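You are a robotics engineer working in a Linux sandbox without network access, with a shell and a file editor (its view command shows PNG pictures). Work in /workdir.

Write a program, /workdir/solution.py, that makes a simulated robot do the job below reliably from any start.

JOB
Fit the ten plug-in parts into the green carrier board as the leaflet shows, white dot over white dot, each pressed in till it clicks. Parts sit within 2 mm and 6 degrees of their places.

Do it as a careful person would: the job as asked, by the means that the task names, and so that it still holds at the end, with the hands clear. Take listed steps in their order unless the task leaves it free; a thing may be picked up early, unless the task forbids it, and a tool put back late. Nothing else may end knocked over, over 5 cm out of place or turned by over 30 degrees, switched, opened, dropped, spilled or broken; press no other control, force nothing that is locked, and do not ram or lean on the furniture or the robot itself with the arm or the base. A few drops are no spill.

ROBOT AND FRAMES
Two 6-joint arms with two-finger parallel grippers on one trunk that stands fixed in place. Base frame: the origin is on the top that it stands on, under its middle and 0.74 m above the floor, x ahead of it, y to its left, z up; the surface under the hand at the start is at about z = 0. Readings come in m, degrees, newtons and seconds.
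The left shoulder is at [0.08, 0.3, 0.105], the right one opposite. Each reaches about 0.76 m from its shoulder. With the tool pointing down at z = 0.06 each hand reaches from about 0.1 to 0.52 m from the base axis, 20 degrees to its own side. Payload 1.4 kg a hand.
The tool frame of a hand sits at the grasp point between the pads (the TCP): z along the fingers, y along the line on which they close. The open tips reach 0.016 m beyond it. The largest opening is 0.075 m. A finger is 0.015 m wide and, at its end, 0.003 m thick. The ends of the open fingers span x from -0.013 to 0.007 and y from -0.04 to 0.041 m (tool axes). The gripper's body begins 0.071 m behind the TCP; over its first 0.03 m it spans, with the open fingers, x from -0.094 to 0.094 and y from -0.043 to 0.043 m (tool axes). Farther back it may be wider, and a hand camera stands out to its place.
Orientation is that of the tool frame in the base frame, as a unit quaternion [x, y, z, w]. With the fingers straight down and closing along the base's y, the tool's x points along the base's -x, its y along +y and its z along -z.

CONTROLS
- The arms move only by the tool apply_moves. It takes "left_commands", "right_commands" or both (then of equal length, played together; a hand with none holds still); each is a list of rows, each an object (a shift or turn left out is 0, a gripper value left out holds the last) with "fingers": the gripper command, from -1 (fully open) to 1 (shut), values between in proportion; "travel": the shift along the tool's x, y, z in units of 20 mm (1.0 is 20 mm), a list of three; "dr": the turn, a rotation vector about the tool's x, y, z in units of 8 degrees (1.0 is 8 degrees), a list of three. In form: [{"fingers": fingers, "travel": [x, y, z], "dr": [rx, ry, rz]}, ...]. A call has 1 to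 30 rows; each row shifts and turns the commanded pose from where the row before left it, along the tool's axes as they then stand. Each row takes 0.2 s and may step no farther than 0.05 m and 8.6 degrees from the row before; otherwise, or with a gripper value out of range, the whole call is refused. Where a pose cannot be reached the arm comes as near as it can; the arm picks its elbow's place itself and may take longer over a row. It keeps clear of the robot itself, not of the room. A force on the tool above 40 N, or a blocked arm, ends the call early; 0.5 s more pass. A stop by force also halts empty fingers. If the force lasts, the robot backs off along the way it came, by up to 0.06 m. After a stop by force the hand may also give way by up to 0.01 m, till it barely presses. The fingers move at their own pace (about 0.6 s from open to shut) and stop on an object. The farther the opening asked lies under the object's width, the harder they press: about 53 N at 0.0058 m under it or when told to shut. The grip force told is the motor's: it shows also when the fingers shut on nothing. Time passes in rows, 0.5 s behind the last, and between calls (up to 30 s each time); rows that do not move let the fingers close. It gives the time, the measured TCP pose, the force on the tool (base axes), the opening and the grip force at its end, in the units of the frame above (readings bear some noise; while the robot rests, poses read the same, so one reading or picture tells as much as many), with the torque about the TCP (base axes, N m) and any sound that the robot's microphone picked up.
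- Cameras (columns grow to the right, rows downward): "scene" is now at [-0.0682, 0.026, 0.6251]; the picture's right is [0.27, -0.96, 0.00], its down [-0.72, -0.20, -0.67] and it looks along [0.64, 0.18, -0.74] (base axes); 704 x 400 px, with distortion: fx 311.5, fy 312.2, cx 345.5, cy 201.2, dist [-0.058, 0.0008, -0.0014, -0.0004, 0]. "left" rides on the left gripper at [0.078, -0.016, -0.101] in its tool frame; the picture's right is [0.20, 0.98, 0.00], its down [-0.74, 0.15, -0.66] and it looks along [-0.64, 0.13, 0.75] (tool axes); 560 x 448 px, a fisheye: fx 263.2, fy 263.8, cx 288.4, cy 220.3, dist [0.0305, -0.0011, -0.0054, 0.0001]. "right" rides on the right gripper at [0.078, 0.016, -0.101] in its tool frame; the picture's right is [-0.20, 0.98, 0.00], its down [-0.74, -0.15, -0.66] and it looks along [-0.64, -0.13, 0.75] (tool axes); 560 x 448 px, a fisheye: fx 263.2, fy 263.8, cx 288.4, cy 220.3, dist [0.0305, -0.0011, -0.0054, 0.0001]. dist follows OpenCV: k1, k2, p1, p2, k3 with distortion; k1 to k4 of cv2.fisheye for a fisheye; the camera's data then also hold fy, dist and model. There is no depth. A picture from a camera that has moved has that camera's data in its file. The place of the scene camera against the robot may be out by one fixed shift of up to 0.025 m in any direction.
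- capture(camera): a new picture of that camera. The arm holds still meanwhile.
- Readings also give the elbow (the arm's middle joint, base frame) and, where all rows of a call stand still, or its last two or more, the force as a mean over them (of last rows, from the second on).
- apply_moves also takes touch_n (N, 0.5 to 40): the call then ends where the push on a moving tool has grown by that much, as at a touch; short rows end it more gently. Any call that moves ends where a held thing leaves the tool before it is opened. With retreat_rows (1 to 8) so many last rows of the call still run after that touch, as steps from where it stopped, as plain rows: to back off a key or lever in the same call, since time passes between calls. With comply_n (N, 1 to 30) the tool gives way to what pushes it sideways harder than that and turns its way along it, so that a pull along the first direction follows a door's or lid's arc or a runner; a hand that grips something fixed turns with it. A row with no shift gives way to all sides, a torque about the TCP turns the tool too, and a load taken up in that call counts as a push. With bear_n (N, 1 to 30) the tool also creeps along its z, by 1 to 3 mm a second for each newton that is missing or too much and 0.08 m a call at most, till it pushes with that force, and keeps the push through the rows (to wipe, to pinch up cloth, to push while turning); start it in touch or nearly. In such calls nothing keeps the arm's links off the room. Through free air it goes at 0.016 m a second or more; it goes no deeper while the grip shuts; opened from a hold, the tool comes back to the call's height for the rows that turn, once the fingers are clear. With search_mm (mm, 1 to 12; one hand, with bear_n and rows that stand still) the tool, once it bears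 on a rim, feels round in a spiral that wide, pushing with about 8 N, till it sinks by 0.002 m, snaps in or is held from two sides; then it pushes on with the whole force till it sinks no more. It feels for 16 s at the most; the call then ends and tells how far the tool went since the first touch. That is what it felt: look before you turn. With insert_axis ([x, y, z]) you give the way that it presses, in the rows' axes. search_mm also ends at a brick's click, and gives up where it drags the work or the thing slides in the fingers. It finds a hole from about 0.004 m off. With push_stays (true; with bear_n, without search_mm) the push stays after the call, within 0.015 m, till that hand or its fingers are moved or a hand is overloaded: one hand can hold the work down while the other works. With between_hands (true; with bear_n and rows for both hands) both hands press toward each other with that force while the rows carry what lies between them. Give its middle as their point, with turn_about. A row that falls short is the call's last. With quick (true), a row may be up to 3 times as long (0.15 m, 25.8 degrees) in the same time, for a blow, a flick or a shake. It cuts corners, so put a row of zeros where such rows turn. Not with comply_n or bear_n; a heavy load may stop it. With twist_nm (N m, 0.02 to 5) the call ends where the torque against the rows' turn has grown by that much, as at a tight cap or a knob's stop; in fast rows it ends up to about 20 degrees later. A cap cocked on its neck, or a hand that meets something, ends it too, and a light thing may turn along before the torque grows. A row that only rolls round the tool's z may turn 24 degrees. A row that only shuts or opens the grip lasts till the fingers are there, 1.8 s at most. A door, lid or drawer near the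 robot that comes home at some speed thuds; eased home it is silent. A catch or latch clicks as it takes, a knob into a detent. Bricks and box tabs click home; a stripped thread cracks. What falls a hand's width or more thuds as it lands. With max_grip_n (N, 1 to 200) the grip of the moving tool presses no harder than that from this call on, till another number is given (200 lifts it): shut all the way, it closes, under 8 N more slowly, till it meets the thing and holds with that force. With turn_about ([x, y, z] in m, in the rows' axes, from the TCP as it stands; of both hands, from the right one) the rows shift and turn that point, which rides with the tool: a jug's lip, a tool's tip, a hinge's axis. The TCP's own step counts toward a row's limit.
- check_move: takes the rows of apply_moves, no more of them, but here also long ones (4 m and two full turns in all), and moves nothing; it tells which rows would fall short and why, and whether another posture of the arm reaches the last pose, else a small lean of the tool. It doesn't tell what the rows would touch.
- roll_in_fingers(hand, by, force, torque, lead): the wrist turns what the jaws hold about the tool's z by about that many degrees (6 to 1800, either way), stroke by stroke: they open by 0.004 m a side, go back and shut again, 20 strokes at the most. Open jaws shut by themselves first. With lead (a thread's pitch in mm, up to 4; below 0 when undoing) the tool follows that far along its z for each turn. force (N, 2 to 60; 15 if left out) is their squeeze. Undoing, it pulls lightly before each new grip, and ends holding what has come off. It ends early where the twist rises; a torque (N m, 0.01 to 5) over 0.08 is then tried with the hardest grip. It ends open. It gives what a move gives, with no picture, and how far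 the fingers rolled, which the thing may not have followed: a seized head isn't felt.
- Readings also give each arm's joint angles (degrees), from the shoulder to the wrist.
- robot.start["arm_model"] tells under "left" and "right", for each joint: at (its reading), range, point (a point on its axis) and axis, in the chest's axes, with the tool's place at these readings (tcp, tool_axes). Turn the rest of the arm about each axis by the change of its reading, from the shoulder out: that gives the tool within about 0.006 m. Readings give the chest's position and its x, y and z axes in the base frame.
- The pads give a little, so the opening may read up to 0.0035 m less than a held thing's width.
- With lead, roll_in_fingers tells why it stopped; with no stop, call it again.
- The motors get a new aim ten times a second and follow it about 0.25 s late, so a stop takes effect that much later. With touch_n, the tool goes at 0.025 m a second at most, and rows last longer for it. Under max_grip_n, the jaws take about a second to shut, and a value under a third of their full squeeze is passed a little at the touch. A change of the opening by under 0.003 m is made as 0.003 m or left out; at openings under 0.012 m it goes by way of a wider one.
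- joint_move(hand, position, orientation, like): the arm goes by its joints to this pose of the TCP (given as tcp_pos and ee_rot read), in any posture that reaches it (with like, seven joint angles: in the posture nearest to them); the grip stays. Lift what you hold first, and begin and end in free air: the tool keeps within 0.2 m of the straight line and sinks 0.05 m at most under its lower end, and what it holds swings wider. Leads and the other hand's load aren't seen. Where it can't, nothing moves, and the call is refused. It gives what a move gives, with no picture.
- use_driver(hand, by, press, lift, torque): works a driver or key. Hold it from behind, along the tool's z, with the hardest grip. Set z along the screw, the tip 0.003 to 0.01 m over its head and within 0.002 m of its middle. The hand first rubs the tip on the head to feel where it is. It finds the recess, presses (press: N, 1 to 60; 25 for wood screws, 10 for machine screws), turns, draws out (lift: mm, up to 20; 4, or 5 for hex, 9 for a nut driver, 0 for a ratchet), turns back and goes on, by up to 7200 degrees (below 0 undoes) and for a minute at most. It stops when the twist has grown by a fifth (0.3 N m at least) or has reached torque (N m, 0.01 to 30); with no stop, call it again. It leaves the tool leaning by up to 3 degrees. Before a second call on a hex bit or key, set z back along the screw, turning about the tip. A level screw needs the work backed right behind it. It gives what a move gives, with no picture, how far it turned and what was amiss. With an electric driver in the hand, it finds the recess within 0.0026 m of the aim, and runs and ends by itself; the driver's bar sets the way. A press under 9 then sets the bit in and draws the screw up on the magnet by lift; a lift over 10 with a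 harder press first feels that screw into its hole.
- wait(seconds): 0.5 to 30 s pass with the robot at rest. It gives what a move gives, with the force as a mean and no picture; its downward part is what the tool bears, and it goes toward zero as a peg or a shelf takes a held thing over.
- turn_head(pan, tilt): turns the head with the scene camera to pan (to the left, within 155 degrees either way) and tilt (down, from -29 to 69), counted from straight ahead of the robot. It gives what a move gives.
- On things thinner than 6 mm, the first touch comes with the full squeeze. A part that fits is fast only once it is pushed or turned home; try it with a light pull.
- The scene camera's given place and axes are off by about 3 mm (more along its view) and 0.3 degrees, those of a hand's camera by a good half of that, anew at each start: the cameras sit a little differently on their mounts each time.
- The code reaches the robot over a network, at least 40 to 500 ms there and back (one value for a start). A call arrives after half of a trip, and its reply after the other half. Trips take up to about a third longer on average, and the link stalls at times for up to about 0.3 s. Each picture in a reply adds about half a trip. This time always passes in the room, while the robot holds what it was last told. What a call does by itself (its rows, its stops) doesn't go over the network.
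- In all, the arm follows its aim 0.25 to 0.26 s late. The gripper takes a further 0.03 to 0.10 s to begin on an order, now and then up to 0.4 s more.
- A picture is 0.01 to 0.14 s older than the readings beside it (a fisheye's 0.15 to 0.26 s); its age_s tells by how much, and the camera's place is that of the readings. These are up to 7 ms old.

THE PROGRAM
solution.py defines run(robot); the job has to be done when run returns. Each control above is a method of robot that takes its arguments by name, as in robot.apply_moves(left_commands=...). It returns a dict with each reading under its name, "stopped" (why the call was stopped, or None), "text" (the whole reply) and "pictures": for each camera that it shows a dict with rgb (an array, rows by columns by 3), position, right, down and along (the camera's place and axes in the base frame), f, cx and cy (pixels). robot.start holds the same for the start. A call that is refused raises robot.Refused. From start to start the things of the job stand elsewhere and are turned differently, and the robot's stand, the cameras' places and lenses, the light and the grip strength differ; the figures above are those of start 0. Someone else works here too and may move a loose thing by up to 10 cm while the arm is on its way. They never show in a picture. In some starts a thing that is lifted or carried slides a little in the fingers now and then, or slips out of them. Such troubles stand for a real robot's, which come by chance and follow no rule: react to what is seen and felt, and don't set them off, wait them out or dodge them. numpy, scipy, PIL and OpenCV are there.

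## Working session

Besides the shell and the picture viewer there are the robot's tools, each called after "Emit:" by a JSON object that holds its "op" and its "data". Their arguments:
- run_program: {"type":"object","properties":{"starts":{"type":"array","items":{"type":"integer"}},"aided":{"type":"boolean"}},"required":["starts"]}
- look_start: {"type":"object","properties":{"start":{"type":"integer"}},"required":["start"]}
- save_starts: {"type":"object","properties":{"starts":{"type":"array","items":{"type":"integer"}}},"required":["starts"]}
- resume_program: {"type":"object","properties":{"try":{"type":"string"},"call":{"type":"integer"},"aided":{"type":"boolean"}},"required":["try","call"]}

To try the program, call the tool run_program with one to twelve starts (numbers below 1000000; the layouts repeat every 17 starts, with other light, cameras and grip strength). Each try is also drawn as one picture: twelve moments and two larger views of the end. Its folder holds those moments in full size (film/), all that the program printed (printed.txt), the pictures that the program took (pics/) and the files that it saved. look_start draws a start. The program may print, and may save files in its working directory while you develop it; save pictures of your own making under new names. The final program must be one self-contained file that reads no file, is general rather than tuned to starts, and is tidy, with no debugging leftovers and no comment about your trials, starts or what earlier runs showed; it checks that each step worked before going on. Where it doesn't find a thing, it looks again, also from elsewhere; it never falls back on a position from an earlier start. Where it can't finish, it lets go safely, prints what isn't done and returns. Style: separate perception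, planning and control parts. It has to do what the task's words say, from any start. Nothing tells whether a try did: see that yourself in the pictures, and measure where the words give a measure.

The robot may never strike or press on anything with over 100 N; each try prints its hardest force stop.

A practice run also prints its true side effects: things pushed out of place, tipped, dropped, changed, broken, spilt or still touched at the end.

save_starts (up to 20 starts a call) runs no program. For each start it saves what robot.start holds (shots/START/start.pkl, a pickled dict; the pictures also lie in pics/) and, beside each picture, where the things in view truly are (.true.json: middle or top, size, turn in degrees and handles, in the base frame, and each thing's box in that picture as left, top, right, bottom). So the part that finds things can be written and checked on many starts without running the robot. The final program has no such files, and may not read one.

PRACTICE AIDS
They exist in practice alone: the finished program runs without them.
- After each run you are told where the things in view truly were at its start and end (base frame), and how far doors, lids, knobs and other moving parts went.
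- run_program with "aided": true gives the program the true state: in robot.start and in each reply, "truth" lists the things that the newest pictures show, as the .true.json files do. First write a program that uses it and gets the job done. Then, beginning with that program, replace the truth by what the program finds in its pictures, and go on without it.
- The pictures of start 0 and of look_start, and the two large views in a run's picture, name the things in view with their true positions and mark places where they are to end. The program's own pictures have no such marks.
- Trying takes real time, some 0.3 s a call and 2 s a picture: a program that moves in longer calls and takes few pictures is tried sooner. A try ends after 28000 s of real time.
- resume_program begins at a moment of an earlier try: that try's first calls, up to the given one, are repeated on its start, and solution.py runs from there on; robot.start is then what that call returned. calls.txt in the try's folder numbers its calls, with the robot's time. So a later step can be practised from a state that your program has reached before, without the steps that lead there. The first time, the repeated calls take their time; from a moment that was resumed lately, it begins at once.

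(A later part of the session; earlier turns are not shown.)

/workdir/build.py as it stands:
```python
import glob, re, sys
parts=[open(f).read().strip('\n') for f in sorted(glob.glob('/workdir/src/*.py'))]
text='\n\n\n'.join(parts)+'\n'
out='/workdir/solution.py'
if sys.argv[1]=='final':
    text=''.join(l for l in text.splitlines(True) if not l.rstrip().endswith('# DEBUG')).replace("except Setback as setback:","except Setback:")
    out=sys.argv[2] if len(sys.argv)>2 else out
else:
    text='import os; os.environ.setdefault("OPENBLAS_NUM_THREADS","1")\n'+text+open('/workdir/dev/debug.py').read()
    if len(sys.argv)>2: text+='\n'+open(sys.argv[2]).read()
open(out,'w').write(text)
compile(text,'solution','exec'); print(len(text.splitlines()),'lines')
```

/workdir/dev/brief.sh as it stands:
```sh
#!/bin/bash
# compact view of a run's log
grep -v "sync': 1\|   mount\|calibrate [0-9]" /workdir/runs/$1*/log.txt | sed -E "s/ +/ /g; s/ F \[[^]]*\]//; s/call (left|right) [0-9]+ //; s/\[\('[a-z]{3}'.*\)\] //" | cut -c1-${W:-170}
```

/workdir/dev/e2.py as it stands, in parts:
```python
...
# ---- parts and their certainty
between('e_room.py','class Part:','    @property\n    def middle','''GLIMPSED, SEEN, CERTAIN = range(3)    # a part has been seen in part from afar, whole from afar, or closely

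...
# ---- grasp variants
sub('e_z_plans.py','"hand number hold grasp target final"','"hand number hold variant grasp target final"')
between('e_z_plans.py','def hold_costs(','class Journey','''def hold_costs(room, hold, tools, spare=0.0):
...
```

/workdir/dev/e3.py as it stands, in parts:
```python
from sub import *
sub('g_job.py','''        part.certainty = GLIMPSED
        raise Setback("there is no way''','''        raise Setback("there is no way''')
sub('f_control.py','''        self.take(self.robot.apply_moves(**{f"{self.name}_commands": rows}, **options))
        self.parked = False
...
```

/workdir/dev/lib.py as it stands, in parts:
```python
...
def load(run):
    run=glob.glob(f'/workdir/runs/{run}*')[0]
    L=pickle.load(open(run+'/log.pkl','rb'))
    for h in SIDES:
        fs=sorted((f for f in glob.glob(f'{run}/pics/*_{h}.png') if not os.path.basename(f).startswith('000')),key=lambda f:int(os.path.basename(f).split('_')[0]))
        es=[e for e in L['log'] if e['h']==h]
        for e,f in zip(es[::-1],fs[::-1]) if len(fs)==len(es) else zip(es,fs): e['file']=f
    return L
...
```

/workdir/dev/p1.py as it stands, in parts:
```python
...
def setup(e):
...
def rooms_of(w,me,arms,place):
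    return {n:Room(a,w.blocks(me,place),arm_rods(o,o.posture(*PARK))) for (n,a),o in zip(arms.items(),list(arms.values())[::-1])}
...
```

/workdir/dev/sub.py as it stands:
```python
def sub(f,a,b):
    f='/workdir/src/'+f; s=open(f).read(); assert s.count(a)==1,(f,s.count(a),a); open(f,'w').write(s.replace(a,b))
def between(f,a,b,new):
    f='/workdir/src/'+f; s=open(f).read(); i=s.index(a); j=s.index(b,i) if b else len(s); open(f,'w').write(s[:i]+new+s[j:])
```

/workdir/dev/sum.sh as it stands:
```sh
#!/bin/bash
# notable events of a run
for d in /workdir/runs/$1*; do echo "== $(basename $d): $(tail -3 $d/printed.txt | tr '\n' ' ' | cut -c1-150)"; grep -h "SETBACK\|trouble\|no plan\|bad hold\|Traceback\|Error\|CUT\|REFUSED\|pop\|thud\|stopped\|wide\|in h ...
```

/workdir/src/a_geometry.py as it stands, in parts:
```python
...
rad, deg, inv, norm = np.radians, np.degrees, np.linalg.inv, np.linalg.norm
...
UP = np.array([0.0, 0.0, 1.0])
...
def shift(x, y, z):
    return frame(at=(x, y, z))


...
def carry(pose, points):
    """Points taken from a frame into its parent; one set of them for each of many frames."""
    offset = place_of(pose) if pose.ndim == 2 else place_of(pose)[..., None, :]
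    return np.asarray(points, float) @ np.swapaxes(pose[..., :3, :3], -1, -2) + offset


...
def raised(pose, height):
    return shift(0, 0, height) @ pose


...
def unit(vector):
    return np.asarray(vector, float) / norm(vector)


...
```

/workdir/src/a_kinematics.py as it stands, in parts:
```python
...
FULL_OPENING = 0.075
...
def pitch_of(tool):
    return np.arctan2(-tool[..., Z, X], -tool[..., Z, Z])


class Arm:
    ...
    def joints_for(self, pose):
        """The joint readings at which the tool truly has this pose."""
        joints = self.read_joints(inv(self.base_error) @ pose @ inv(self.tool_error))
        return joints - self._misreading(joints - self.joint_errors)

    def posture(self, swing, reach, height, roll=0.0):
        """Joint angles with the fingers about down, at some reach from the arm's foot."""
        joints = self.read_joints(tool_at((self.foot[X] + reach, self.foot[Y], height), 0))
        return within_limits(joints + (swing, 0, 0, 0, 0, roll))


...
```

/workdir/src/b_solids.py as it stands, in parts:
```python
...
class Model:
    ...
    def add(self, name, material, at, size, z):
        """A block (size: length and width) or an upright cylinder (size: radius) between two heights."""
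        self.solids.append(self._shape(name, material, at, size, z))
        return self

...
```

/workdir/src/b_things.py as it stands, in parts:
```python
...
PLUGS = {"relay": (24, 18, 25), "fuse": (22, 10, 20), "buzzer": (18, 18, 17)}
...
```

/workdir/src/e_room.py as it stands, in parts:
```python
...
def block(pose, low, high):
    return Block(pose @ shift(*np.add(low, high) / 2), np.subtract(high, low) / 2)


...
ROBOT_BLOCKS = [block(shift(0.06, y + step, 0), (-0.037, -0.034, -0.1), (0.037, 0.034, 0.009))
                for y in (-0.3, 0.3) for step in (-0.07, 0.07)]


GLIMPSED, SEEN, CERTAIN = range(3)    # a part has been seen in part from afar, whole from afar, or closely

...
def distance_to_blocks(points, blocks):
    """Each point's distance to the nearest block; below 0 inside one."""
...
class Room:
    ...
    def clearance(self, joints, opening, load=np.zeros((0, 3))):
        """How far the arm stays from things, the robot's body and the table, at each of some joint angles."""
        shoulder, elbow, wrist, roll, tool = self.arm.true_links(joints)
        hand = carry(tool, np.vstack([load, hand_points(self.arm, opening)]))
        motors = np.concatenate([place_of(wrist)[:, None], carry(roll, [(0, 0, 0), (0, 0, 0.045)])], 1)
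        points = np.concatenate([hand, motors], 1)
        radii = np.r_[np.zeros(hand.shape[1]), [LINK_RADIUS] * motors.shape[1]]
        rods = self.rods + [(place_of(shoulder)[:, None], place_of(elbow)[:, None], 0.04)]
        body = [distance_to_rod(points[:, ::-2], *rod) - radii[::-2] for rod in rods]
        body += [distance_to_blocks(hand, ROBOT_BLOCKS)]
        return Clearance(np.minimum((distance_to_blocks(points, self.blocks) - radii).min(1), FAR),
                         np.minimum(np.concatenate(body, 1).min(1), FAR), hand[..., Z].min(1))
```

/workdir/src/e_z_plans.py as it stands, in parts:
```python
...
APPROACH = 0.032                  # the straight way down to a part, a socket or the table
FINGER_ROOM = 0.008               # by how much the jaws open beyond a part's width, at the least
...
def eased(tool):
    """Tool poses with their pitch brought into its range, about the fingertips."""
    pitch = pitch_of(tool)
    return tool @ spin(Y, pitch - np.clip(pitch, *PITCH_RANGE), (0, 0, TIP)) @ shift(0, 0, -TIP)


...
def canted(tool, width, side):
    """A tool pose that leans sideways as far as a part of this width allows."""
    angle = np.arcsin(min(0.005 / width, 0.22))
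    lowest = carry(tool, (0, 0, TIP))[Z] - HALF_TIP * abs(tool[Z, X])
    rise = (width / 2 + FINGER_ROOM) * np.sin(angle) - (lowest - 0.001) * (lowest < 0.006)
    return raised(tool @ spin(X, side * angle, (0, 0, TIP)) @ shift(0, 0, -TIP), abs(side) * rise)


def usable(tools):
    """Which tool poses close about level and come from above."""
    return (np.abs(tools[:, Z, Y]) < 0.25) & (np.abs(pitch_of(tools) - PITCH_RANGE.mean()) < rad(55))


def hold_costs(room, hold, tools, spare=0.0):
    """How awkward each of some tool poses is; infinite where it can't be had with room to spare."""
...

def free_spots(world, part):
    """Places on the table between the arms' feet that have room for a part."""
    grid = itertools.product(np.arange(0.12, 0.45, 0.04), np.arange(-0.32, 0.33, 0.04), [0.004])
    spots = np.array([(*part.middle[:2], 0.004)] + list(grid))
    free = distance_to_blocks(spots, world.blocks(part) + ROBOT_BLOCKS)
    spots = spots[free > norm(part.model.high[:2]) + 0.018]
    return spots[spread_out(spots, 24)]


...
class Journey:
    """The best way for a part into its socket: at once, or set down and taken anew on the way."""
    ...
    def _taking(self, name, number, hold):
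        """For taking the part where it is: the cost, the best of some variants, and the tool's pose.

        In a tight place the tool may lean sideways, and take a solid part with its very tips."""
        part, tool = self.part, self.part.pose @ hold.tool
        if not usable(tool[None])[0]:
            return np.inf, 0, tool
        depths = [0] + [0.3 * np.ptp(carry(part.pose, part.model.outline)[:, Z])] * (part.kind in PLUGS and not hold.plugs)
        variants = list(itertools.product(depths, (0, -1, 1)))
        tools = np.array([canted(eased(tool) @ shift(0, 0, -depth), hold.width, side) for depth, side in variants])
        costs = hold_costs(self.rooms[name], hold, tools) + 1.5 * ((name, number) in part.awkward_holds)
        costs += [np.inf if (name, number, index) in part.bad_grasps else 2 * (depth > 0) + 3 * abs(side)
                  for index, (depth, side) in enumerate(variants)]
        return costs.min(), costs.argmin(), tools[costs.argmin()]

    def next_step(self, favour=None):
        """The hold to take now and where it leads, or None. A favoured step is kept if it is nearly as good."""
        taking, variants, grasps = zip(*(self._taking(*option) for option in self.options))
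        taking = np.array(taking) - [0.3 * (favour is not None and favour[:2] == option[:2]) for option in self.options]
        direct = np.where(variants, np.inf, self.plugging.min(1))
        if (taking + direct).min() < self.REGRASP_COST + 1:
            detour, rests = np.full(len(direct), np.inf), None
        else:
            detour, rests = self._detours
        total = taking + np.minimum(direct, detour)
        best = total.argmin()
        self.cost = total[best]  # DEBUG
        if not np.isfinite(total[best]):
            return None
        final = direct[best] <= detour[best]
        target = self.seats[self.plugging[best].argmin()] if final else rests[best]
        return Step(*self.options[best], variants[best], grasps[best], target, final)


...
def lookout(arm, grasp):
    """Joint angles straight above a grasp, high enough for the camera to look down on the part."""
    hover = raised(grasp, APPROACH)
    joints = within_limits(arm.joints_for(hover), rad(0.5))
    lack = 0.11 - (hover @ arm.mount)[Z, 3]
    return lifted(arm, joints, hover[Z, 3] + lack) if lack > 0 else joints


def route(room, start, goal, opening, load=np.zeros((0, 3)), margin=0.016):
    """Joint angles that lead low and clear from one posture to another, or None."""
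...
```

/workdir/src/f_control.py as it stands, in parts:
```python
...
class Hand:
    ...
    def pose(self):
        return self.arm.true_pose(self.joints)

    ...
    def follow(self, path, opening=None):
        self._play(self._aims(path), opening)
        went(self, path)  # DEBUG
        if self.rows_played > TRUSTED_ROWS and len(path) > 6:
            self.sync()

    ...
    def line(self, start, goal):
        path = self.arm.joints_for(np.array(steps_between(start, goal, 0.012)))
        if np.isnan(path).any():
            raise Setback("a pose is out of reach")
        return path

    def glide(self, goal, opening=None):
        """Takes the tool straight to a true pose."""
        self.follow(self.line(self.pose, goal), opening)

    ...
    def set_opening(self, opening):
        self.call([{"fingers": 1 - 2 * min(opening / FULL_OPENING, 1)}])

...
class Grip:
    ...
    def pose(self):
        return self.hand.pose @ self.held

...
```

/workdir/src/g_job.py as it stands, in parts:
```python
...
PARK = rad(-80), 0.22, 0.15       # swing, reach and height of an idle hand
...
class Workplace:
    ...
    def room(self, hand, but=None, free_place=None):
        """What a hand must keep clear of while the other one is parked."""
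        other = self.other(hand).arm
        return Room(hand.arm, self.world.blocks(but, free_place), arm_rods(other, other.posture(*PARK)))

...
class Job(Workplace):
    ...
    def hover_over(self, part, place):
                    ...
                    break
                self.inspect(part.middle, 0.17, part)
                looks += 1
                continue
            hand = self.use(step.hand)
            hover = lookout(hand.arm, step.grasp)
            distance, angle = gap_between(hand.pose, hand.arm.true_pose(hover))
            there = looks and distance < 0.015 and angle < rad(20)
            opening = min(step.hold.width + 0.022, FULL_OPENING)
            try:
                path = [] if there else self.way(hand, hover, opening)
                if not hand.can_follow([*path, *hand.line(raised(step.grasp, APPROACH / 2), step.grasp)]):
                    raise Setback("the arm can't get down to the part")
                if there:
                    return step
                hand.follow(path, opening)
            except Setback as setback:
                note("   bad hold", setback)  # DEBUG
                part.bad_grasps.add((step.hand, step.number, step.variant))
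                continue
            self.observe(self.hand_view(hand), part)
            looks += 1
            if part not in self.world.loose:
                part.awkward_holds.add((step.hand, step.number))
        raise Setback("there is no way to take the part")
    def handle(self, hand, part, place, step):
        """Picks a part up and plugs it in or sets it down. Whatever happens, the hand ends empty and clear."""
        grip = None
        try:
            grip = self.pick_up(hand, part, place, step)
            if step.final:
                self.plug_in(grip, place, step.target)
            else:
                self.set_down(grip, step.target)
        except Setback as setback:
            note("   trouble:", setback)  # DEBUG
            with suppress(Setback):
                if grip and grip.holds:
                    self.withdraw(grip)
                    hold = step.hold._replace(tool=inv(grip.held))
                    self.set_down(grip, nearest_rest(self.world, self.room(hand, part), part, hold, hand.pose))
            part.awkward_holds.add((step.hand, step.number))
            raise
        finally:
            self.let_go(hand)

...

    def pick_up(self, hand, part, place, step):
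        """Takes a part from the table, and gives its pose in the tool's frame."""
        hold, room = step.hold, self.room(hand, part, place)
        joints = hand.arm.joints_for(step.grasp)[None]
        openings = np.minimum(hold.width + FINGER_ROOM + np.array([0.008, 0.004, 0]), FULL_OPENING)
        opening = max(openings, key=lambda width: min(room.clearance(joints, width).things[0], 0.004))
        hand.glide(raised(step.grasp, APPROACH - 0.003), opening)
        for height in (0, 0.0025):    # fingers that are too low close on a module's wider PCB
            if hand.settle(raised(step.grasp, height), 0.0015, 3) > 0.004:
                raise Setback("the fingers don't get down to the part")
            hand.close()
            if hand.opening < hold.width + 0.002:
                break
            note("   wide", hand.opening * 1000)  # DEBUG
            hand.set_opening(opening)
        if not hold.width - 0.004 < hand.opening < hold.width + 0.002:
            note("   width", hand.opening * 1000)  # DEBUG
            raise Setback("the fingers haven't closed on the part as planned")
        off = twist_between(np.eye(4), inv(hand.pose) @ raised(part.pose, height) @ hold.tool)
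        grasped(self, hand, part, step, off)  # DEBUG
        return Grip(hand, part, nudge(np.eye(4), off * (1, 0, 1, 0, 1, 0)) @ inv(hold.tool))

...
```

```bash
cd /workdir && cp -r src old/src_v6 && cd dev && python - <<'E'
from sub import *
sub('e_room.py','''                for y in (-0.3, 0.3) for step in (-0.07, 0.07)]

''','''                for y in (-0.3, 0.3) for step in (-0.07, 0.07)]
# The robot keeps its hands out of these, though they are empty.
FOOT_GUARDS = [block(shift(0.06, y, 0), (-0.026, -0.096, -0.1), (0.026, 0.096, 0.05)) for y in (-0.3, 0.3)]
''')
sub('e_room.py','distance_to_blocks(hand, ROBOT_BLOCKS)','distance_to_blocks(hand, ROBOT_BLOCKS + FOOT_GUARDS)')
sub('e_z_plans.py','''def free_spots(world, part):''','''def opening_for(room, step):
    """How wide the jaws open for a grasp: the more room they have, the wider."""
    def room_left(opening):
        free = room.clearance(room.arm.joints_for(step.grasp)[None], opening)
        return min(free.things[0], free.robot[0] - 0.016, 0.004)

    return max(np.minimum(step.hold.width + FINGER_ROOM + np.array([0.012, 0.006, 0]), FULL_OPENING), key=room_left)


def free_spots(world, part):''')
between('e_z_plans.py','''        In a tight place the tool may lean''','''    def next_step''','''        In a tight place the tool may lean sideways, go off the middle, and take a solid part with its very tips."""
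        part, tool = self.part, self.part.pose @ hold.tool
        if not usable(tool[None])[0]:
            return np.inf, 0, tool
        outline, across = carry(part.pose, part.model.outline), unit(np.cross(tool[:3, Y], UP))
        depths = [0] + [0.3 * np.ptp(outline[:, Z])] * (part.kind in PLUGS and not hold.plugs)
        slide = across * min(np.ptp(outline @ across) / 4, 0.007) * (hold.width > 0.016 and part.kind != "buzzer")
        variants = list(itertools.product(depths, (0, -1, 1), (0, -1, 1)[:3 if slide.any() else 1]))
        tools = np.array([shift(*way * slide) @ canted(eased(tool) @ shift(0, 0, -depth), hold.width, side)
                          for depth, side, way in variants])
        costs = hold_costs(self.rooms[name], hold, tools) + 1.5 * ((name, number) in part.awkward_holds)
        costs += [np.inf if (name, number, index) in part.bad_grasps else 2 * (depth > 0) + 3 * abs(side) + 1.5 * abs(way)
                  for index, (depth, side, way) in enumerate(variants)]
        return costs.min(), costs.argmin(), tools[costs.argmin()]

''')
sub('g_job.py','''            opening = min(step.hold.width + 0.022, FULL_OPENING)
            try:
                path = [] if there else self.way(hand, hover, opening)
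''','''            try:
                hand.set_opening(opening_for(rooms[step.hand], step))
                path = [] if there else self.way(hand, hover)
''')
sub('g_job.py','hand.follow(path, opening)\n            except','hand.follow(path)\n            except')
between('g_job.py','''        hold, room = step.hold, self.room(hand, part, place)''','''        for height in (0, 0.0025)''','''        hold, opening = step.hold, hand.opening
        hand.glide(raised(step.grasp, APPROACH - 0.003))
''')
sub('g_job.py','grip = self.pick_up(hand, part, place, step)','grip = self.pick_up(hand, part, step)')
sub('g_job.py','def pick_up(self, hand, part, place, step)','def pick_up(self, hand, part, step)')
sub('f_control.py','''    def glide(self, goal, opening=None):
        """Takes the tool straight to a true pose."""
        self.follow(self.line(self.pose, goal), opening)''','''    def glide(self, goal):
        """Takes the tool straight to a true pose."""
        self.follow(self.line(self.pose, goal))''')
E
sed -i 's/self.pick_up(hand, part, place, step)/self.pick_up(hand, part, step)/' x_drops.py
cat > p5.py <<'E'
from p1 import *
L=load('028_start11'); e=[e for e in L['log'] if e['h']=='plan'][0]
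w,me,arms=setup(e); rooms=rooms_of(w,me,arms,3); print(me.kind, me.middle)
for i in range(12):
    t=time.time(); j=Journey(w,me,3,rooms); s=j.next_step()
    if s is None: break
    a=arms[s.hand]; room=rooms[s.hand]; q=a.joints_for(s.grasp); op=opening_for(room,s)
    path=route(room,a.posture(*PARK),lookout(a,s.grasp),op)
    print(s.hand,s.number,s.variant,'cost %.1f'%j.cost,'w',s.hold.width,op,'pitch %.0f'%deg(pitch_of(s.grasp)),np.ravel(room.clearance(q[None],op))*1000,None if path is None else len(path),s.target[2,:3].round(),'%.1fs'%(time.time()-t))
    me.bad_grasps.add((s.hand,s.number,s.variant))
E
python p5.py
```

```text
regulator [0.105 0.194 0.01 ]
left 5 2 cost 13.1 w 0.034 0.054000000000000006 pitch -18 [29.22   9.857  3.979] 42 [0. 0. 1.] 0.6s
left 5 0 cost 13.2 w 0.034 0.054000000000000006 pitch -18 [30.11   4.635  3.979] 42 [0. 0. 1.] 0.6s
left 11 2 cost 14.1 w 0.022 0.03 pitch -18 [20.16   2.818  4.997] 35 [0. 0. 1.] 0.6s
right 18 0 cost 14.4 w 0.034 0.054000000000000006 pitch 48 [27.608  5.416  2.196] 60 [0. 0. 1.] 0.6s
right 18 1 cost 14.5 w 0.034 0.054000000000000006 pitch 48 [26.567 10.14   2.196] 46 [0. 0. 1.] 0.6s
right 34 1 cost 14.6 w 0.034 0.054000000000000006 pitch 39 [32.323  9.585  1.976] 47 [0. 0. 1.] 0.6s
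right 34 0 cost 14.7 w 0.034 0.054000000000000006 pitch 39 [33.612  4.458  1.976] 47 [0. 0. 1.] 0.6s
left 5 6 cost 15.7 w 0.034 0.054000000000000006 pitch -18 [21.084  6.718  0.452] 41 [0. 0. 1.] 0.6s
left 5 8 cost 15.7 w 0.034 0.054000000000000006 pitch -18 [20.561 11.49   0.452] 41 [0. 0. 1.] 0.6s
left 11 3 cost 15.9 w 0.022 0.041999999999999996 pitch -18 [11.649  3.763  0.148] 37 [0. 0. 1.] 0.6s
left 7 5 cost 15.9 w 0.022 0.03 pitch -0 [32.774  2.65   1.214] 42 [0. 0. 1.] 0.6s
right 7 5 cost 16.1 w 0.022 0.03 pitch -0 [32.78   2.641  1.216] 64 [0. 0. 1.] 0.6s
```

```bash
cd /workdir/dev && python - <<'E'
from sub import *
between('e_z_plans.py','''    def room_left(opening):''','''def free_spots''','''    for spare in (0.012, 0.006, 0):
        opening = min(step.hold.width + FINGER_ROOM + spare, FULL_OPENING)
        free = room.clearance(room.arm.joints_for(step.grasp)[None], opening)
        if free.things[0] > 0.004 and free.robot[0] > 0.02 and free.table[0] > -0.001:
            break
    return opening


''')
E
python p5.py; W=230 bash brief.sh 028_start11 | grep -n -A28 "===== 3" | head -60; cd .. && python build.py dev
```

```text
regulator [0.105 0.194 0.01 ]
left 5 2 cost 13.1 w 0.034 0.042 pitch -18 [32.378  7.972  3.983] 42 [0. 0. 1.] 0.6s
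left 5 0 cost 13.2 w 0.034 0.042 pitch -18 [33.482  2.749  3.983] 42 [0. 0. 1.] 0.6s
left 11 2 cost 14.1 w 0.022 0.03 pitch -18 [20.16   2.818  4.997] 35 [0. 0. 1.] 0.6s
right 18 0 cost 14.4 w 0.034 0.042 pitch 48 [31.034  4.022  2.201] 46 [0. 0. 1.] 0.6s
right 18 1 cost 14.5 w 0.034 0.042 pitch 48 [29.837  8.364  2.201] 46 [0. 0. 1.] 0.6s
right 34 1 cost 14.6 w 0.034 0.042 pitch 39 [36.661  7.718  1.981] 47 [0. 0. 1.] 0.6s
right 34 0 cost 14.7 w 0.034 0.042 pitch 39 [38.064  2.696  1.981] 47 [0. 0. 1.] 0.6s
left 5 6 cost 15.7 w 0.034 0.042 pitch -18 [24.252  4.487  1.295] 41 [0. 0. 1.] 0.6s
left 5 8 cost 15.7 w 0.034 0.042 pitch -18 [23.388  9.211  1.295] 41 [0. 0. 1.] 0.6s
left 11 3 cost 15.9 w 0.022 0.03 pitch -18 [12.905  3.4    1.404] 37 [0. 0. 1.] 0.6s
left 7 5 cost 15.9 w 0.022 0.03 pitch -0 [32.774  2.65   1.214] 42 [0. 0. 1.] 0.6s
right 7 5 cost 16.1 w 0.022 0.03 pitch -0 [32.78   2.641  1.216] 64 [0. 0. 1.] 0.6s
107:[237 421s] ===== 3 regulator [107. 191.7 9.9]
108-[237 421s] plan left 5.0 w 34.00 pitch -18 cant 0 [320. 320. 0.] y30.0 up [0. 0. 1.]
109-[238 421s] check: left hand would fall short: row 20, 21, 22 (row 20: the arm would meet the robot's body; short by 0.011 m and 0.0 degrees; no clear posture reaches the last pose from here; it does with the tool turned by [6.0, 1
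110-[238 421s] bad hold the arm can't get down to the part
111-[238 421s] plan right 4.0 w 34.00 pitch 18 cant 0 [160. -80. 0.] y-150.0 up [0. 0. 1.]
112-[242 433s] check: right hand would fall short: row 24, 25, 26, 27, 28 (row 24: the arm would meet the robot's body; short by 0.004 m and 0.0 degrees; no clear posture reaches the last pose from here; it does with the tool turned b
113-[242 433s] bad hold the arm can't get down to the part
114-[242 433s] plan right 18.0 w 34.00 pitch 49 cant 0 [120. -80. 0.] y-150.0 up [0. 0. 1.]
115-[248 449s] seen exactly regulator 0.66 [104.8 193.9 0. ] y-161.7 | vs truth [-1. 4. -0.] yaw 0 tilt 0/0
116-[248 449s] plan right 18.0 w 34.00 pitch 48 cant 0 [120. -80. 0.] y-150.0 up [0. 0. 1.]
117-[249 449s] check: right hand would fall short: row 2, 3, 4 (row 2: the arm would meet the robot's body; short by 0.006 m and 0.0 degrees; another posture of the arm reaches the last pose)
118-[249 449s] bad hold the arm can't get down to the part
119-[249 449s] plan right 34.0 w 34.00 pitch 39 cant 0 [120. -80. 0.] y-150.0 up [0. 0. 1.]
120-[250 449s] check: right hand would fall short: row 9, 10, 11 (row 9: the arm would meet the robot's body; short by 0.011 m and 0.0 degrees; no clear posture reaches the last pose from here; it does with the tool turned by [-3.0, 1
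121-[250 449s] bad hold the arm can't get down to the part
122-[250 449s] plan left 5.2 w 34.00 pitch -18 cant -8 [320. 320. 0.] y30.0 up [0. 0. 1.]
123-[255 467s] check: left hand would fall short: row 25, 26, 27, 28 (row 25: the arm would meet the robot's body; short by 0.011 m and 1.0 degrees; no clear posture reaches the last pose from here; it does with the tool turned by [-5
124-[255 467s] bad hold the arm can't get down to the part
125-[255 467s] plan left 10.2 w 22.00 pitch 18 cant -12 [320. 320. 0.] y30.0 up [0. 0. 1.]
126-[256 467s] check: left hand would fall short: row 24, 25, 26, 27, 28 (row 24: the arm would meet the robot's body; short by 0.006 m and 3.0 degrees; no clear posture reaches the last pose from here)
127-[256 467s] bad hold the arm can't get down to the part
128-[256 467s] plan left 11.1 w 22.00 pitch -18 cant 12 [320. 320. 0.] y-60.0 up [0. 0. 1.]
129-[257 467s] check: left hand would fall short: row 25, 26 (row 25: the arm would meet the robot's body; short by 0.009 m and 1.0 degrees; another posture of the arm reaches the last pose)
130-[257 467s] bad hold the arm can't get down to the part
131-[257 467s] plan right 18.1 w 34.00 pitch 49 cant 6 [120. -80. 0.] y-150.0 up [0. 0. 1.]
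132-[258 467s] check: right hand would fall short: row 26, 27 (row 26: the arm would meet the robot's body; short by 0.024 m and 0.0 degrees; another posture of the arm reaches the last pose)
133-[258 467s] bad hold the arm can't get down to the part
134-[258 467s] plan right 34.1 w 34.00 pitch 39 cant 7 [120. -80. 0.] y-150.0 up [0. 0. 1.]
135-[259 467s] check: right hand would fall short: row 25, 26, 27, 28 (row 25: the arm would meet the robot's body; short by 0.005 m and 0.0 degrees; no clear posture reaches the last pose from here; it does with the tool turned by [-
--
148:[262 467s] ===== 3 regulator [104.8 193.9 10. ]
149-[262 467s] no plan
150-[266 482s] seen exactly regulator 0.67 [106.1 191.7 0. ] y-161.6 whole | vs truth [ 0. 2. -0.] yaw 0 tilt 0/0
151-[266 482s] plan left 5.1 w 34.00 pitch -18 cant 8 [320. 320. 0.] y30.0 up [0. 0. 1.]
152-[267 482s] check: left hand would fall short: row 19, 20, 21, 22 (row 19: the arm would meet the robot's body; short by 0.011 m and 0.0 degrees; no clear posture reaches the last pose from here; it does with the tool turned by [7.
153-[267 482s] bad hold the arm can't get down to the part
154-[267 482s] plan right 4.2 w 34.00 pitch 18 cant -8 [160. -80. 0.] y-150.0 up [0. 0. 1.]
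155-[271 494s] check: right hand would fall short: row 24, 25, 26, 27, 28 (row 24: the arm would meet the robot's body; short by 0.01 m and 0.0 degrees; no clear posture reaches the last pose from here)
156-[271 494s] bad hold the arm can't get down to the part
157-[271 494s] plan right 4.1 w 34.00 pitch 18 cant 8 [160. -80. 0.] y-150.0 up [0. 0. 1.]
158-[272 494s] check: right hand would fall short: row 25, 26, 27, 28 (row 25: the arm would meet the robot's body; short by 0.008 m and 1.0 degrees; no clear posture reaches the last pose from here; it does with the tool turned by [1
159-[272 494s] bad hold the arm can't get down to the part
160-[272 494s] plan right 11.1 w 22.00 pitch -18 cant 12 [120. -80. 0.] y-120.0 up [0. 0. 1.]
161-[273 494s] check: right hand would fall short: row 25, 26, 27, 28 (row 25: the arm would meet the robot's body; short by 0.006 m and 1.0 degrees; no clear posture reaches the last pose from here)
162-[273 494s] bad hold the arm can't get down to the part
163-[273 494s] plan right 34.2 w 34.00 pitch 39 cant -7 [120. -80. 0.] y-150.0 up [0. 0. 1.]
164-[274 494s] check: right hand would fall short: row 25, 26, 27, 28 (row 25: the arm would meet the robot's body; short by 0.013 m and 0.0 degrees; no clear posture reaches the last pose from here; it does with the tool turned by [-
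165-[274 494s] bad hold the arm can't get down to the part
166-[274 494s] plan left 35.1 w 34.00 pitch -36 cant 7 [320. 320. 0.] y30.0 up [0. 0. 1.]
167-[275 494s] check: left hand would fall short: row 24, 25, 26, 27, 28 (row 24: the arm would meet the robot's body; short by 0.008 m and 4.0 degrees; another posture of the arm reaches the last pose)
168-[275 494s] bad hold the arm can't get down to the part
169-[275 494s] no plan
170-[275 494s] SETBACK there is no way to take the part
171:[275 494s] ===== 3 regulator [106.1 191.7 10. ]
172-[275 494s] no plan
173-[279 507s] seen exactly regulator 0.68 [106.3 192. 0. ] y-161.8 whole | vs truth [ 0. 2. -0.] yaw 0 tilt 0/0
174-[279 507s] no plan
175-[279 507s] SETBACK there is no way to take the part
176:[279 507s] ===== 3 regulator [106.3 192. 10. ]
177-[279 507s] no plan
2279 lines
```

Emit:
{"op": "run_program", "data": {"starts": [11,6,9,10,12,14,15,16], "aided": true}}

```text
start 11: the program ran to its end; ended at 958 s after 566 calls; force stops 0; side effects: none; picture: runs/031_start11/film.png
truly, at the start (base frame, m): motor driver module middle [0.16, 0.248, 0.011], turned 167.0 degrees; motor driver module middle [0.359, -0.07, 0.011], turned 149.0 degrees; regulator module middle [0.106, 0.19, 0.01], turned -162.0 degrees; processor module middle [0.274, -0.131, 0.007], turned 21.0 degrees; motion sensor module middle [0.258, 0.297, 0.009], turned -131.0 degrees; radio module middle [0.135, -0.16, 0.01], turned 26.0 degrees; power relay middle [0.368, 0.274, 0.009], turned -78.0 degrees; fuse cartridge middle [0.4, 0.342, 0.005], turned -34.0 degrees; round buzzer middle [0.353, -0.167, 0.009], turned -136.0 degrees; leaflet middle [0.529, 0.057, 0.133], turned -95.0 degrees
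truly, at the end (base frame, m): motor driver module middle [0.311, 0.162, 0.028], turned -90.0 degrees; motor driver module middle [0.311, 0.07, 0.028], turned -90.0 degrees; motor driver module middle [0.311, 0.116, 0.028], turned -90.0 degrees; regulator module middle [0.311, 0.021, 0.028], turned -90.0 degrees; processor module middle [0.265, 0.148, 0.025], turned -90.0 degrees; motion sensor module middle [0.265, 0.082, 0.027], turned -90.0 degrees; radio module middle [0.265, 0.026, 0.028], turned -90.0 degrees; power relay middle [0.221, 0.148, 0.03], turned -90.0 degrees; fuse cartridge middle [0.221, 0.09, 0.028], turned 90.0 degrees; round buzzer middle [0.221, 0.032, 0.026], turned -136.0 degrees
All ten parts are fitted.
{'SETBACK': 1, ' miss ': 2, '40 N': 1}
real 423 waiting 316 cpu 65 MB 292 calls 566 sim 958.1

start 6: the program ran to its end; ended at 975 s after 557 calls; force stops 0; side effects: none; picture: runs/031_start6/film.png
truly, at the start (base frame, m): motor driver module middle [0.129, -0.169, 0.011], turned -113.0 degrees; motor driver module middle [0.385, 0.164, 0.011], turned -126.0 degrees; motor driver module middle [0.198, -0.15, 0.011], turned -30.0 degrees; regulator module middle [0.125, 0.209, 0.01], turned 67.0 degrees; processor module middle [0.171, -0.015, 0.007], turned -165.0 degrees; motion sensor module middle [0.264, 0.21, 0.009], turned 171.0 degrees; radio module middle [0.477, -0.104, 0.01], turned 108.0 degrees; power relay middle [0.236, -0.28, 0.009], turned 17.0 degrees; fuse cartridge middle [0.143, 0.124, 0.005], turned 72.0 degrees; round buzzer middle [0.221, -0.22, 0.009], turned 50.0 degrees; leaflet middle [0.617, -0.009, 0.133], turned -90.0 degrees
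truly, at the end (base frame, m): motor driver module middle [0.361, -0.03, 0.028], turned -90.0 degrees; motor driver module middle [0.361, 0.062, 0.028], turned -90.0 degrees; motor driver module middle [0.361, 0.016, 0.028], turned -90.0 degrees; regulator module middle [0.361, -0.079, 0.028], turned -90.0 degrees; processor module middle [0.315, 0.048, 0.025], turned -90.0 degrees; motion sensor module middle [0.315, -0.018, 0.027], turned -90.0 degrees; radio module middle [0.315, -0.074, 0.028], turned -90.0 degrees; power relay middle [0.271, 0.048, 0.03], turned 89.0 degrees; fuse cartridge middle [0.271, -0.01, 0.028], turned -90.0 degrees; round buzzer middle [0.271, -0.068, 0.026], turned 53.0 degrees
All ten parts are fitted.
{' miss ': 5}
real 431 waiting 320 cpu 69 MB 305 calls 557 sim 974.3

start 9: the program ran to its end; ended at 900 s after 559 calls; force stops 0; side effects: none; picture: runs/031_start9/film.png
truly, at the start (base frame, m): motor driver module middle [0.221, -0.091, 0.011], turned -28.0 degrees; motor driver module middle [0.359, 0.269, 0.011], turned 36.0 degrees; motor driver module middle [0.387, -0.085, 0.011], turned 87.0 degrees; regulator module middle [0.446, 0.12, 0.01], turned 133.0 degrees; processor module middle [0.172, 0.069, 0.007], turned -127.0 degrees; motion sensor module middle [0.438, 0.254, 0.009], turned -14.0 degrees; radio module middle [0.198, -0.161, 0.01], turned 27.0 degrees; power relay middle [0.283, -0.137, 0.009], turned -93.0 degrees; fuse cartridge middle [0.451, 0.196, 0.005], turned 95.0 degrees; round buzzer middle [0.389, -0.151, 0.009], turned 37.0 degrees; leaflet middle [0.611, 0.09, 0.133], turned -90.0 degrees
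truly, at the end (base frame, m): motor driver module middle [0.361, 0.07, 0.028], turned -90.0 degrees; motor driver module middle [0.361, 0.162, 0.028], turned -90.0 degrees; motor driver module middle [0.361, 0.116, 0.028], turned -90.0 degrees; regulator module middle [0.361, 0.021, 0.028], turned -90.0 degrees; processor module middle [0.315, 0.148, 0.025], turned -90.0 degrees; motion sensor module middle [0.315, 0.082, 0.027], turned -90.0 degrees; radio module middle [0.315, 0.026, 0.028], turned -90.0 degrees; power relay middle [0.271, 0.148, 0.03], turned 90.0 degrees; fuse cartridge middle [0.271, 0.09, 0.028], turned 90.0 degrees; round buzzer middle [0.271, 0.032, 0.026], turned -55.0 degrees
All ten parts are fitted.
{' miss ': 5, '40 N': 1}
real 409 waiting 313 cpu 61 MB 297 calls 559 sim 900.1

start 10: the program ran to its end; ended at 1056 s after 548 calls; force stops 0; side effects: none; picture: runs/031_start10/film.png
truly, at the start (base frame, m): motor driver module middle [0.181, 0.077, 0.011], turned -55.0 degrees; motor driver module middle [0.303, 0.172, 0.011], turned -66.0 degrees; motor driver module middle [0.45, -0.176, 0.011], turned 142.0 degrees; regulator module middle [0.37, 0.18, 0.01], turned -175.0 degrees; processor module middle [0.299, -0.372, 0.007], turned -59.0 degrees; motion sensor module middle [0.438, -0.031, 0.009], turned -177.0 degrees; radio module middle [0.297, -0.206, 0.01], turned -143.0 degrees; power relay middle [0.379, -0.225, 0.009], turned -36.0 degrees; fuse cartridge middle [0.076, 0.141, 0.005], turned 16.0 degrees; round buzzer middle [0.096, -0.025, 0.009], turned -5.0 degrees; leaflet middle [0.608, 0.029, 0.133], turned -91.0 degrees
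truly, at the end (base frame, m): motor driver module middle [0.361, 0.016, 0.028], turned -90.0 degrees; motor driver module middle [0.361, 0.062, 0.028], turned -90.0 degrees; motor driver module middle [0.361, -0.03, 0.028], turned -90.0 degrees; regulator module middle [0.361, -0.079, 0.028], turned -90.0 degrees; processor module middle [0.315, 0.048, 0.025], turned -90.0 degrees; motion sensor module middle [0.315, -0.018, 0.027], turned -90.0 degrees; radio module middle [0.315, -0.074, 0.028], turned -90.0 degrees; power relay middle [0.271, 0.048, 0.03], turned -90.0 degrees; fuse cartridge middle [0.271, -0.01, 0.028], turned -90.0 degrees; round buzzer middle [0.271, -0.068, 0.026], turned 84.0 degrees
All ten parts are fitted.
{'SETBACK': 1, ' miss ': 2}
real 434 waiting 330 cpu 65 MB 300 calls 548 sim 1055.8

start 12: the program ran to its end; ended at 858 s after 554 calls; force stops 0; side effects: none; picture: runs/031_start12/film.png
truly, at the start (base frame, m): motor driver module middle [0.165, -0.133, 0.011], turned 42.0 degrees; motor driver module middle [0.459, -0.119, 0.011], turned 161.0 degrees; motor driver module middle [0.169, -0.016, 0.011], turned -81.0 degrees; regulator module middle [0.45, 0.242, 0.01], turned -129.0 degrees; processor module middle [0.295, -0.361, 0.007], turned 6.0 degrees; motion sensor module middle [0.105, 0.034, 0.009], turned -28.0 degrees; radio module middle [0.188, 0.078, 0.01], turned 115.0 degrees; power relay middle [0.148, -0.225, 0.009], turned -34.0 degrees; fuse cartridge middle [0.325, 0.093, 0.005], turned -115.0 degrees; round buzzer middle [0.299, -0.245, 0.009], turned 61.0 degrees; leaflet middle [0.596, -0.039, 0.133], turned -88.0 degrees
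truly, at the end (base frame, m): motor driver module middle [0.361, -0.08, 0.028], turned -90.0 degrees; motor driver module middle [0.361, 0.012, 0.028], turned -90.0 degrees; motor driver module middle [0.361, -0.034, 0.028], turned -90.0 degrees; regulator module middle [0.361, -0.129, 0.028], turned -90.0 degrees; processor module middle [0.315, -0.002, 0.025], turned -90.0 degrees; motion sensor module middle [0.315, -0.068, 0.027], turned -90.0 degrees; radio module middle [0.315, -0.124, 0.028], turned -90.0 degrees; power relay middle [0.271, -0.002, 0.03], turned -90.0 degrees; fuse cartridge middle [0.271, -0.06, 0.028], turned -90.0 degrees; round buzzer middle [0.271, -0.118, 0.026], turned 151.0 degrees
All ten parts are fitted.
{' miss ': 1}
real 387 waiting 292 cpu 64 MB 305 calls 554 sim 858.2

start 14: the program ran to its end; ended at 1065 s after 597 calls; force stops 1, the hardest at 40 N; side effects: none; picture: runs/031_start14/film.png
truly, at the start (base frame, m): motor driver module middle [0.479, 0.135, 0.011], turned -23.0 degrees; motor driver module middle [0.365, 0.292, 0.011], turned -27.0 degrees; motor driver module middle [0.243, -0.244, 0.011], turned 74.0 degrees; regulator module middle [0.47, 0.209, 0.01], turned -19.0 degrees; processor module middle [0.408, -0.13, 0.007], turned 40.0 degrees; motion sensor module middle [0.431, 0.059, 0.009], turned 155.0 degrees; radio module middle [0.298, -0.109, 0.01], turned 99.0 degrees; power relay middle [0.167, 0.016, 0.009], turned -125.0 degrees; fuse cartridge middle [0.264, 0.314, 0.005], turned -133.0 degrees; round buzzer middle [0.391, -0.192, 0.009], turned 137.0 degrees; leaflet middle [0.617, 0.062, 0.133], turned -89.0 degrees
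truly, at the end (base frame, m): motor driver module middle [0.361, 0.162, 0.028], turned -90.0 degrees; motor driver module middle [0.361, 0.116, 0.028], turned -90.0 degrees; motor driver module middle [0.361, 0.07, 0.028], turned -90.0 degrees; regulator module middle [0.361, 0.021, 0.028], turned -90.0 degrees; processor module middle [0.315, 0.148, 0.025], turned -90.0 degrees; motion sensor module middle [0.315, 0.082, 0.027], turned -90.0 degrees; radio module middle [0.315, 0.026, 0.028], turned -90.0 degrees; power relay middle [0.271, 0.148, 0.03], turned -90.0 degrees; fuse cartridge middle [0.271, 0.09, 0.028], turned -90.0 degrees; round buzzer middle [0.271, 0.032, 0.026], turned -74.0 degrees
All ten parts are fitted.
{'SETBACK': 1, ' miss ': 3, '40 N': 1}
real 438 waiting 339 cpu 62 MB 294 calls 597 sim 1064.4

start 15: the program ran to its end; ended at 984 s after 578 calls; force stops 1, the hardest at 40 N; side effects: none; picture: runs/031_start15/film.png
truly, at the start (base frame, m): motor driver module middle [0.373, 0.151, 0.011], turned -126.0 degrees; motor driver module middle [0.178, 0.192, 0.011], turned 121.0 degrees; motor driver module middle [0.418, -0.226, 0.011], turned 111.0 degrees; regulator module middle [0.34, 0.315, 0.01], turned -137.0 degrees; processor module middle [0.222, -0.142, 0.007], turned 84.0 degrees; motion sensor module middle [0.475, 0.013, 0.009], turned -29.0 degrees; radio module middle [0.174, 0.014, 0.01], turned -78.0 degrees; power relay middle [0.443, -0.114, 0.009], turned -23.0 degrees; fuse cartridge middle [0.462, 0.232, 0.005], turned -24.0 degrees; round buzzer middle [0.194, -0.053, 0.009], turned 62.0 degrees; leaflet middle [0.611, -0.01, 0.133], turned -90.0 degrees
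truly, at the end (base frame, m): motor driver module middle [0.361, 0.062, 0.028], turned -90.0 degrees; motor driver module middle [0.361, -0.03, 0.028], turned -90.0 degrees; motor driver module middle [0.361, 0.016, 0.028], turned -90.0 degrees; regulator module middle [0.361, -0.079, 0.028], turned -90.0 degrees; processor module middle [0.315, 0.048, 0.025], turned -90.0 degrees; motion sensor module middle [0.315, -0.018, 0.027], turned -90.0 degrees; radio module middle [0.315, -0.074, 0.028], turned -90.0 degrees; power relay middle [0.271, 0.048, 0.03], turned 89.0 degrees; fuse cartridge middle [0.271, -0.01, 0.028], turned -90.0 degrees; round buzzer middle [0.271, -0.068, 0.026], turned 121.0 degrees
All ten parts are fitted.
{'SETBACK': 1, ' miss ': 2, '40 N': 1}
real 439 waiting 320 cpu 75 MB 292 calls 578 sim 984.0

start 16: the program ran to its end; ended at 1323 s after 652 calls; force stops 0; side effects: none; picture: runs/031_start16/film.png
truly, at the start (base frame, m): motor driver module middle [0.438, 0.311, 0.011], turned 48.0 degrees; motor driver module middle [0.465, 0.243, 0.011], turned 140.0 degrees; motor driver module middle [0.244, -0.13, 0.011], turned -21.0 degrees; regulator module middle [0.323, 0.415, 0.01], turned -80.0 degrees; processor module middle [0.253, -0.243, 0.007], turned -153.0 degrees; motion sensor module middle [0.198, 0.221, 0.009], turned -74.0 degrees; radio module middle [0.449, -0.121, 0.01], turned -90.0 degrees; power relay middle [0.157, 0.027, 0.009], turned 102.0 degrees; fuse cartridge middle [0.423, -0.003, 0.005], turned 111.0 degrees; round buzzer middle [0.37, -0.074, 0.009], turned 125.0 degrees; leaflet middle [0.611, 0.09, 0.133], turned -90.0 degrees
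truly, at the end (base frame, m): motor driver module middle [0.361, 0.116, 0.028], turned -90.0 degrees; motor driver module middle [0.361, 0.162, 0.028], turned -90.0 degrees; motor driver module middle [0.361, 0.07, 0.028], turned -90.0 degrees; regulator module middle [0.361, 0.021, 0.028], turned -90.0 degrees; processor module middle [0.315, 0.148, 0.025], turned -90.0 degrees; motion sensor module middle [0.315, 0.082, 0.027], turned -89.0 degrees; radio module middle [0.315, 0.026, 0.028], turned -90.0 degrees; power relay middle [0.271, 0.148, 0.03], turned -90.0 degrees; fuse cartridge middle [0.271, 0.09, 0.028], turned -90.0 degrees; round buzzer middle [0.271, 0.032, 0.026], turned -117.0 degrees
All ten parts are fitted.
{'SETBACK': 1, ' miss ': 6}
real 510 waiting 399 cpu 69 MB 295 calls 652 sim 1322.9
```

```bash
cd /workdir/dev && python ../build.py final ../old/final_v6.py; W=220 bash sum.sh 031; python land.py 031 | grep -v "n=1 "
```

```text
2156 lines
== 031_start10: All ten parts are fitted. {'SETBACK': 1, ' miss ': 2} real 434 waiting 330 cpu 65 MB 300 calls 548 sim 1055.8 
[29 89s] SETBACK the part isn't where it was seen
== 031_start11: All ten parts are fitted. {'SETBACK': 1, ' miss ': 2, '40 N': 1} real 423 waiting 316 cpu 65 MB 292 calls 566 sim 958.1 
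[178 345s] bad hold the arm can't get down to the part
[180 347s] bad hold the arm can't get down to the part
[182 349s] bad hold the arm can't get down to the part
[267 491s] SETBACK the part isn't where it was seen
== 031_start12: All ten parts are fitted. {' miss ': 1} real 387 waiting 292 cpu 64 MB 305 calls 554 sim 858.2 
== 031_start14: All ten parts are fitted. {'SETBACK': 1, ' miss ': 3, '40 N': 1} real 438 waiting 339 cpu 62 MB 294 calls 597 sim 1064.4 
[260 499s] SETBACK the part isn't where it was seen
[381 720s] call right 8 {'bear_n': 30} [314.4 25.4 40.4] w 18.60 heard: snap | stopped in row 4 (right hand): the force on the tool passed its limit at 40 N (the readings are from after the stop); the commanded pose is n
== 031_start15: All ten parts are fitted. {'SETBACK': 1, ' miss ': 2, '40 N': 1} real 439 waiting 320 cpu 75 MB 292 calls 578 sim 984.0 
[53 156s] SETBACK the part isn't where it was seen
[405 710s] call right 8 {'bear_n': 30} [314.3 -73.6 37.7] w 18.90 heard: snap | stopped in row 4 (right hand): the force on the tool passed its limit at 40 N (the readings are from after the stop); the commanded pose is 
== 031_start16: All ten parts are fitted. {'SETBACK': 1, ' miss ': 6} real 510 waiting 399 cpu 69 MB 295 calls 652 sim 1322.9 
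[259 541s] SETBACK the part isn't where it was seen
== 031_start6: All ten parts are fitted. {' miss ': 5} real 431 waiting 320 cpu 69 MB 305 calls 557 sim 974.3 
[206 393s] bad hold the arm can't get down to the part
== 031_start9: All ten parts are fitted. {' miss ': 5, '40 N': 1} real 409 waiting 313 cpu 61 MB 297 calls 559 sim 900.1 
031_start10
  131 2 driver [ 450.3 -179.6 10.4]    right 7.0  [ 1. 0. -1.]    b 0.88 [-0.9 0.3 0.4]     n=2 first [[0.4, 0.7, 4.5]] fin [0.6, -0.0, 1.2, 1.2, 0.3, 0.2]
  254 4 processor [160. -40. 7.]       left 6.0  [-3. -1. -0.]   b 0.79 [-1.4 0.7 0.8]     n=2 first [[-0.1, -0.0, 3.9]] fin [0.9, -0.2, -0.8, -0.1, 0.4, 0.0]
031_start11
  304 4 processor [160. -80. 7.]       left 6.0  [-1. 1. -0.]    b 0.79 [-2.2 0.7 1.1]     n=2 first [[-1.3, -1.0, 3.9]] fin [0.4, -0.4, -1.1, -1.8, 1.7, 0.1]
  474 7 relay [366.9 276.5 12.5]       left 6.0  [ 1. 1. -1.]    b 0.78 [-0.9 -0.5 0.4]    n=2 first [[-1.4, -1.1, 4.9]] fin [-0.1, -0.5, 1.0, -1.8, 2.5, -0.4]
031_start12
  336 6 radio [183.7 74.6 9.5]         right 6.0  [-2. 1. -0.]    b 0.76 [-0.6 -0.5 -0.3]   n=2 first [[0.6, -1.4, 3.1]] fin [-0.4, -0.1, 0.5, -1.6, -0.2, -0.1]
031_start14
  400 9 buzzer [ 391. -192.6 9. ]      right 6.0  [ 1. -1. -0.]   b 0.80 [-1.1 -0.2 -0.7]   n=4 first [[-0.4, 1.3, 5.0]] fin [0.4, -1.5, -0.4, -0.0, 0.2, 0.1]
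031_start15
   65 0 driver [437. 129.3 10.4]       left 6.0  [-0. -1. -1.]   b 0.78 [-2.1 -0.3 1.5]    n=2 first [[-1.3, -0.3, 3.3]] fin [0.3, -0.1, -0.3, 0.6, 0.2, -0.2]
  482 7 relay [160. -80. 12.5]         left 6.0  [-0. -1. -0.]   b 0.76 [-1.1 -1.9 1.1]    n=2 first [[-0.1, -1.1, 3.3]] fin [1.1, -0.0, -0.1, -0.5, 0.9, -0.2]
031_start16
  208 3 regulator [322.3 411.1 10. ]   left 6.0  [-2. -1. -0.]   b 0.84 [ 0.5 -0.4 0.3]    n=4 first [[-0.9, 0.4, 5.4]] fin [0.3, -0.1, -0.1, 0.5, 0.3, -0.2]
  296 4 processor [200. -80. 7.]       left 6.0  [-0. -2. -0.]   b 0.77 [-0.5 -0.9 1.3]    n=2 first [[-0.2, -0.8, 2.7]] fin [0.4, -0.4, -0.8, -1.2, 1.0, -0.2]
  516 7 relay [161.2 -73.3 12.5]       left 0.0  [ 0. -3. -1.]   b 0.86 [ 1.3 0.2 -0.6]    n=3 first [[0.1, 1.2, 4.2]] fin [-0.2, 0.9, 1.2, 2.3, -0.8, 0.1]
031_start6
   64 0 driver [385.2 161.7 10.4]      left 6.0  [-2. -1. -1.]   b 0.77 [-1.4 -0.4 1.1]    n=4 first [[-1.7, -0.5, 3.6]] fin [-0.8, -0.6, 0.5, 0.1, 0.9, -0.2]
  137 1 driver [ 195.9 -151.5 10.4]    right 1.0  [-2. -1. -1.]   b 0.92 [-0. -0.4 -0.2]    n=2 first [[0.7, -0.3, 4.7]] fin [-0.3, -0.2, 1.0, -0.4, -0.0, 0.1]
  441 7 relay [160. -40. 12.5]         left 6.0  [-2. -1. -0.]   b 0.76 [-1.3 -1. 0.9]     n=2 first [[-1.1, -0.7, 3.6]] fin [0.6, -0.1, 0.4, -0.7, 1.7, -0.0]
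031_start9
   36 0 driver [357.9 271.4 10.4]      left 6.0  [-1. -1. -1.]   b 0.77 [-1.8 -0.6 1.9]    n=2 first [[-0.6, -0.7, 3.3]] fin [-0.1, -0.6, -0.9, -0.4, 1.3, -0.2]
  134 1 driver [160. -80. 10.4]        left 1.0  [-2. -2. -1.]   b 0.91 [-0.1 -0.1 -0. ]   n=2 first [[0.0, 1.2, 1.6]] fin [0.3, -0.5, 1.1, -0.3, -0.1, 0.2]
  178 2 driver [220.3 -89. 10.4]       left 6.0  [ 1. -2. -1.]   b 0.83 [-0.4 -0.3 0.3]    n=2 first [[-0.8, -1.0, 3.3]] fin [0.2, 0.2, -0.3, 0.0, 0.2, -0.1]
  270 4 processor [169.8 70.1 7. ]     left 6.0  [-1. 0. -0.]    b 0.76 [-2.5 -0.6 1.6]    n=2 first [[-1.3, -0.4, 3.2]] fin [0.5, -0.4, -1.3, -1.3, 1.0, -0.1]
  448 7 relay [200. -80. 12.5]         left 6.0  [ 2. 1. -0.]    b 0.74 [-2.5 -1.5 1.7]    n=2 first [[-1.3, -0.8, 1.4]] fin [0.9, 0.1, 0.3, -1.4, 1.4, 0.2]
```

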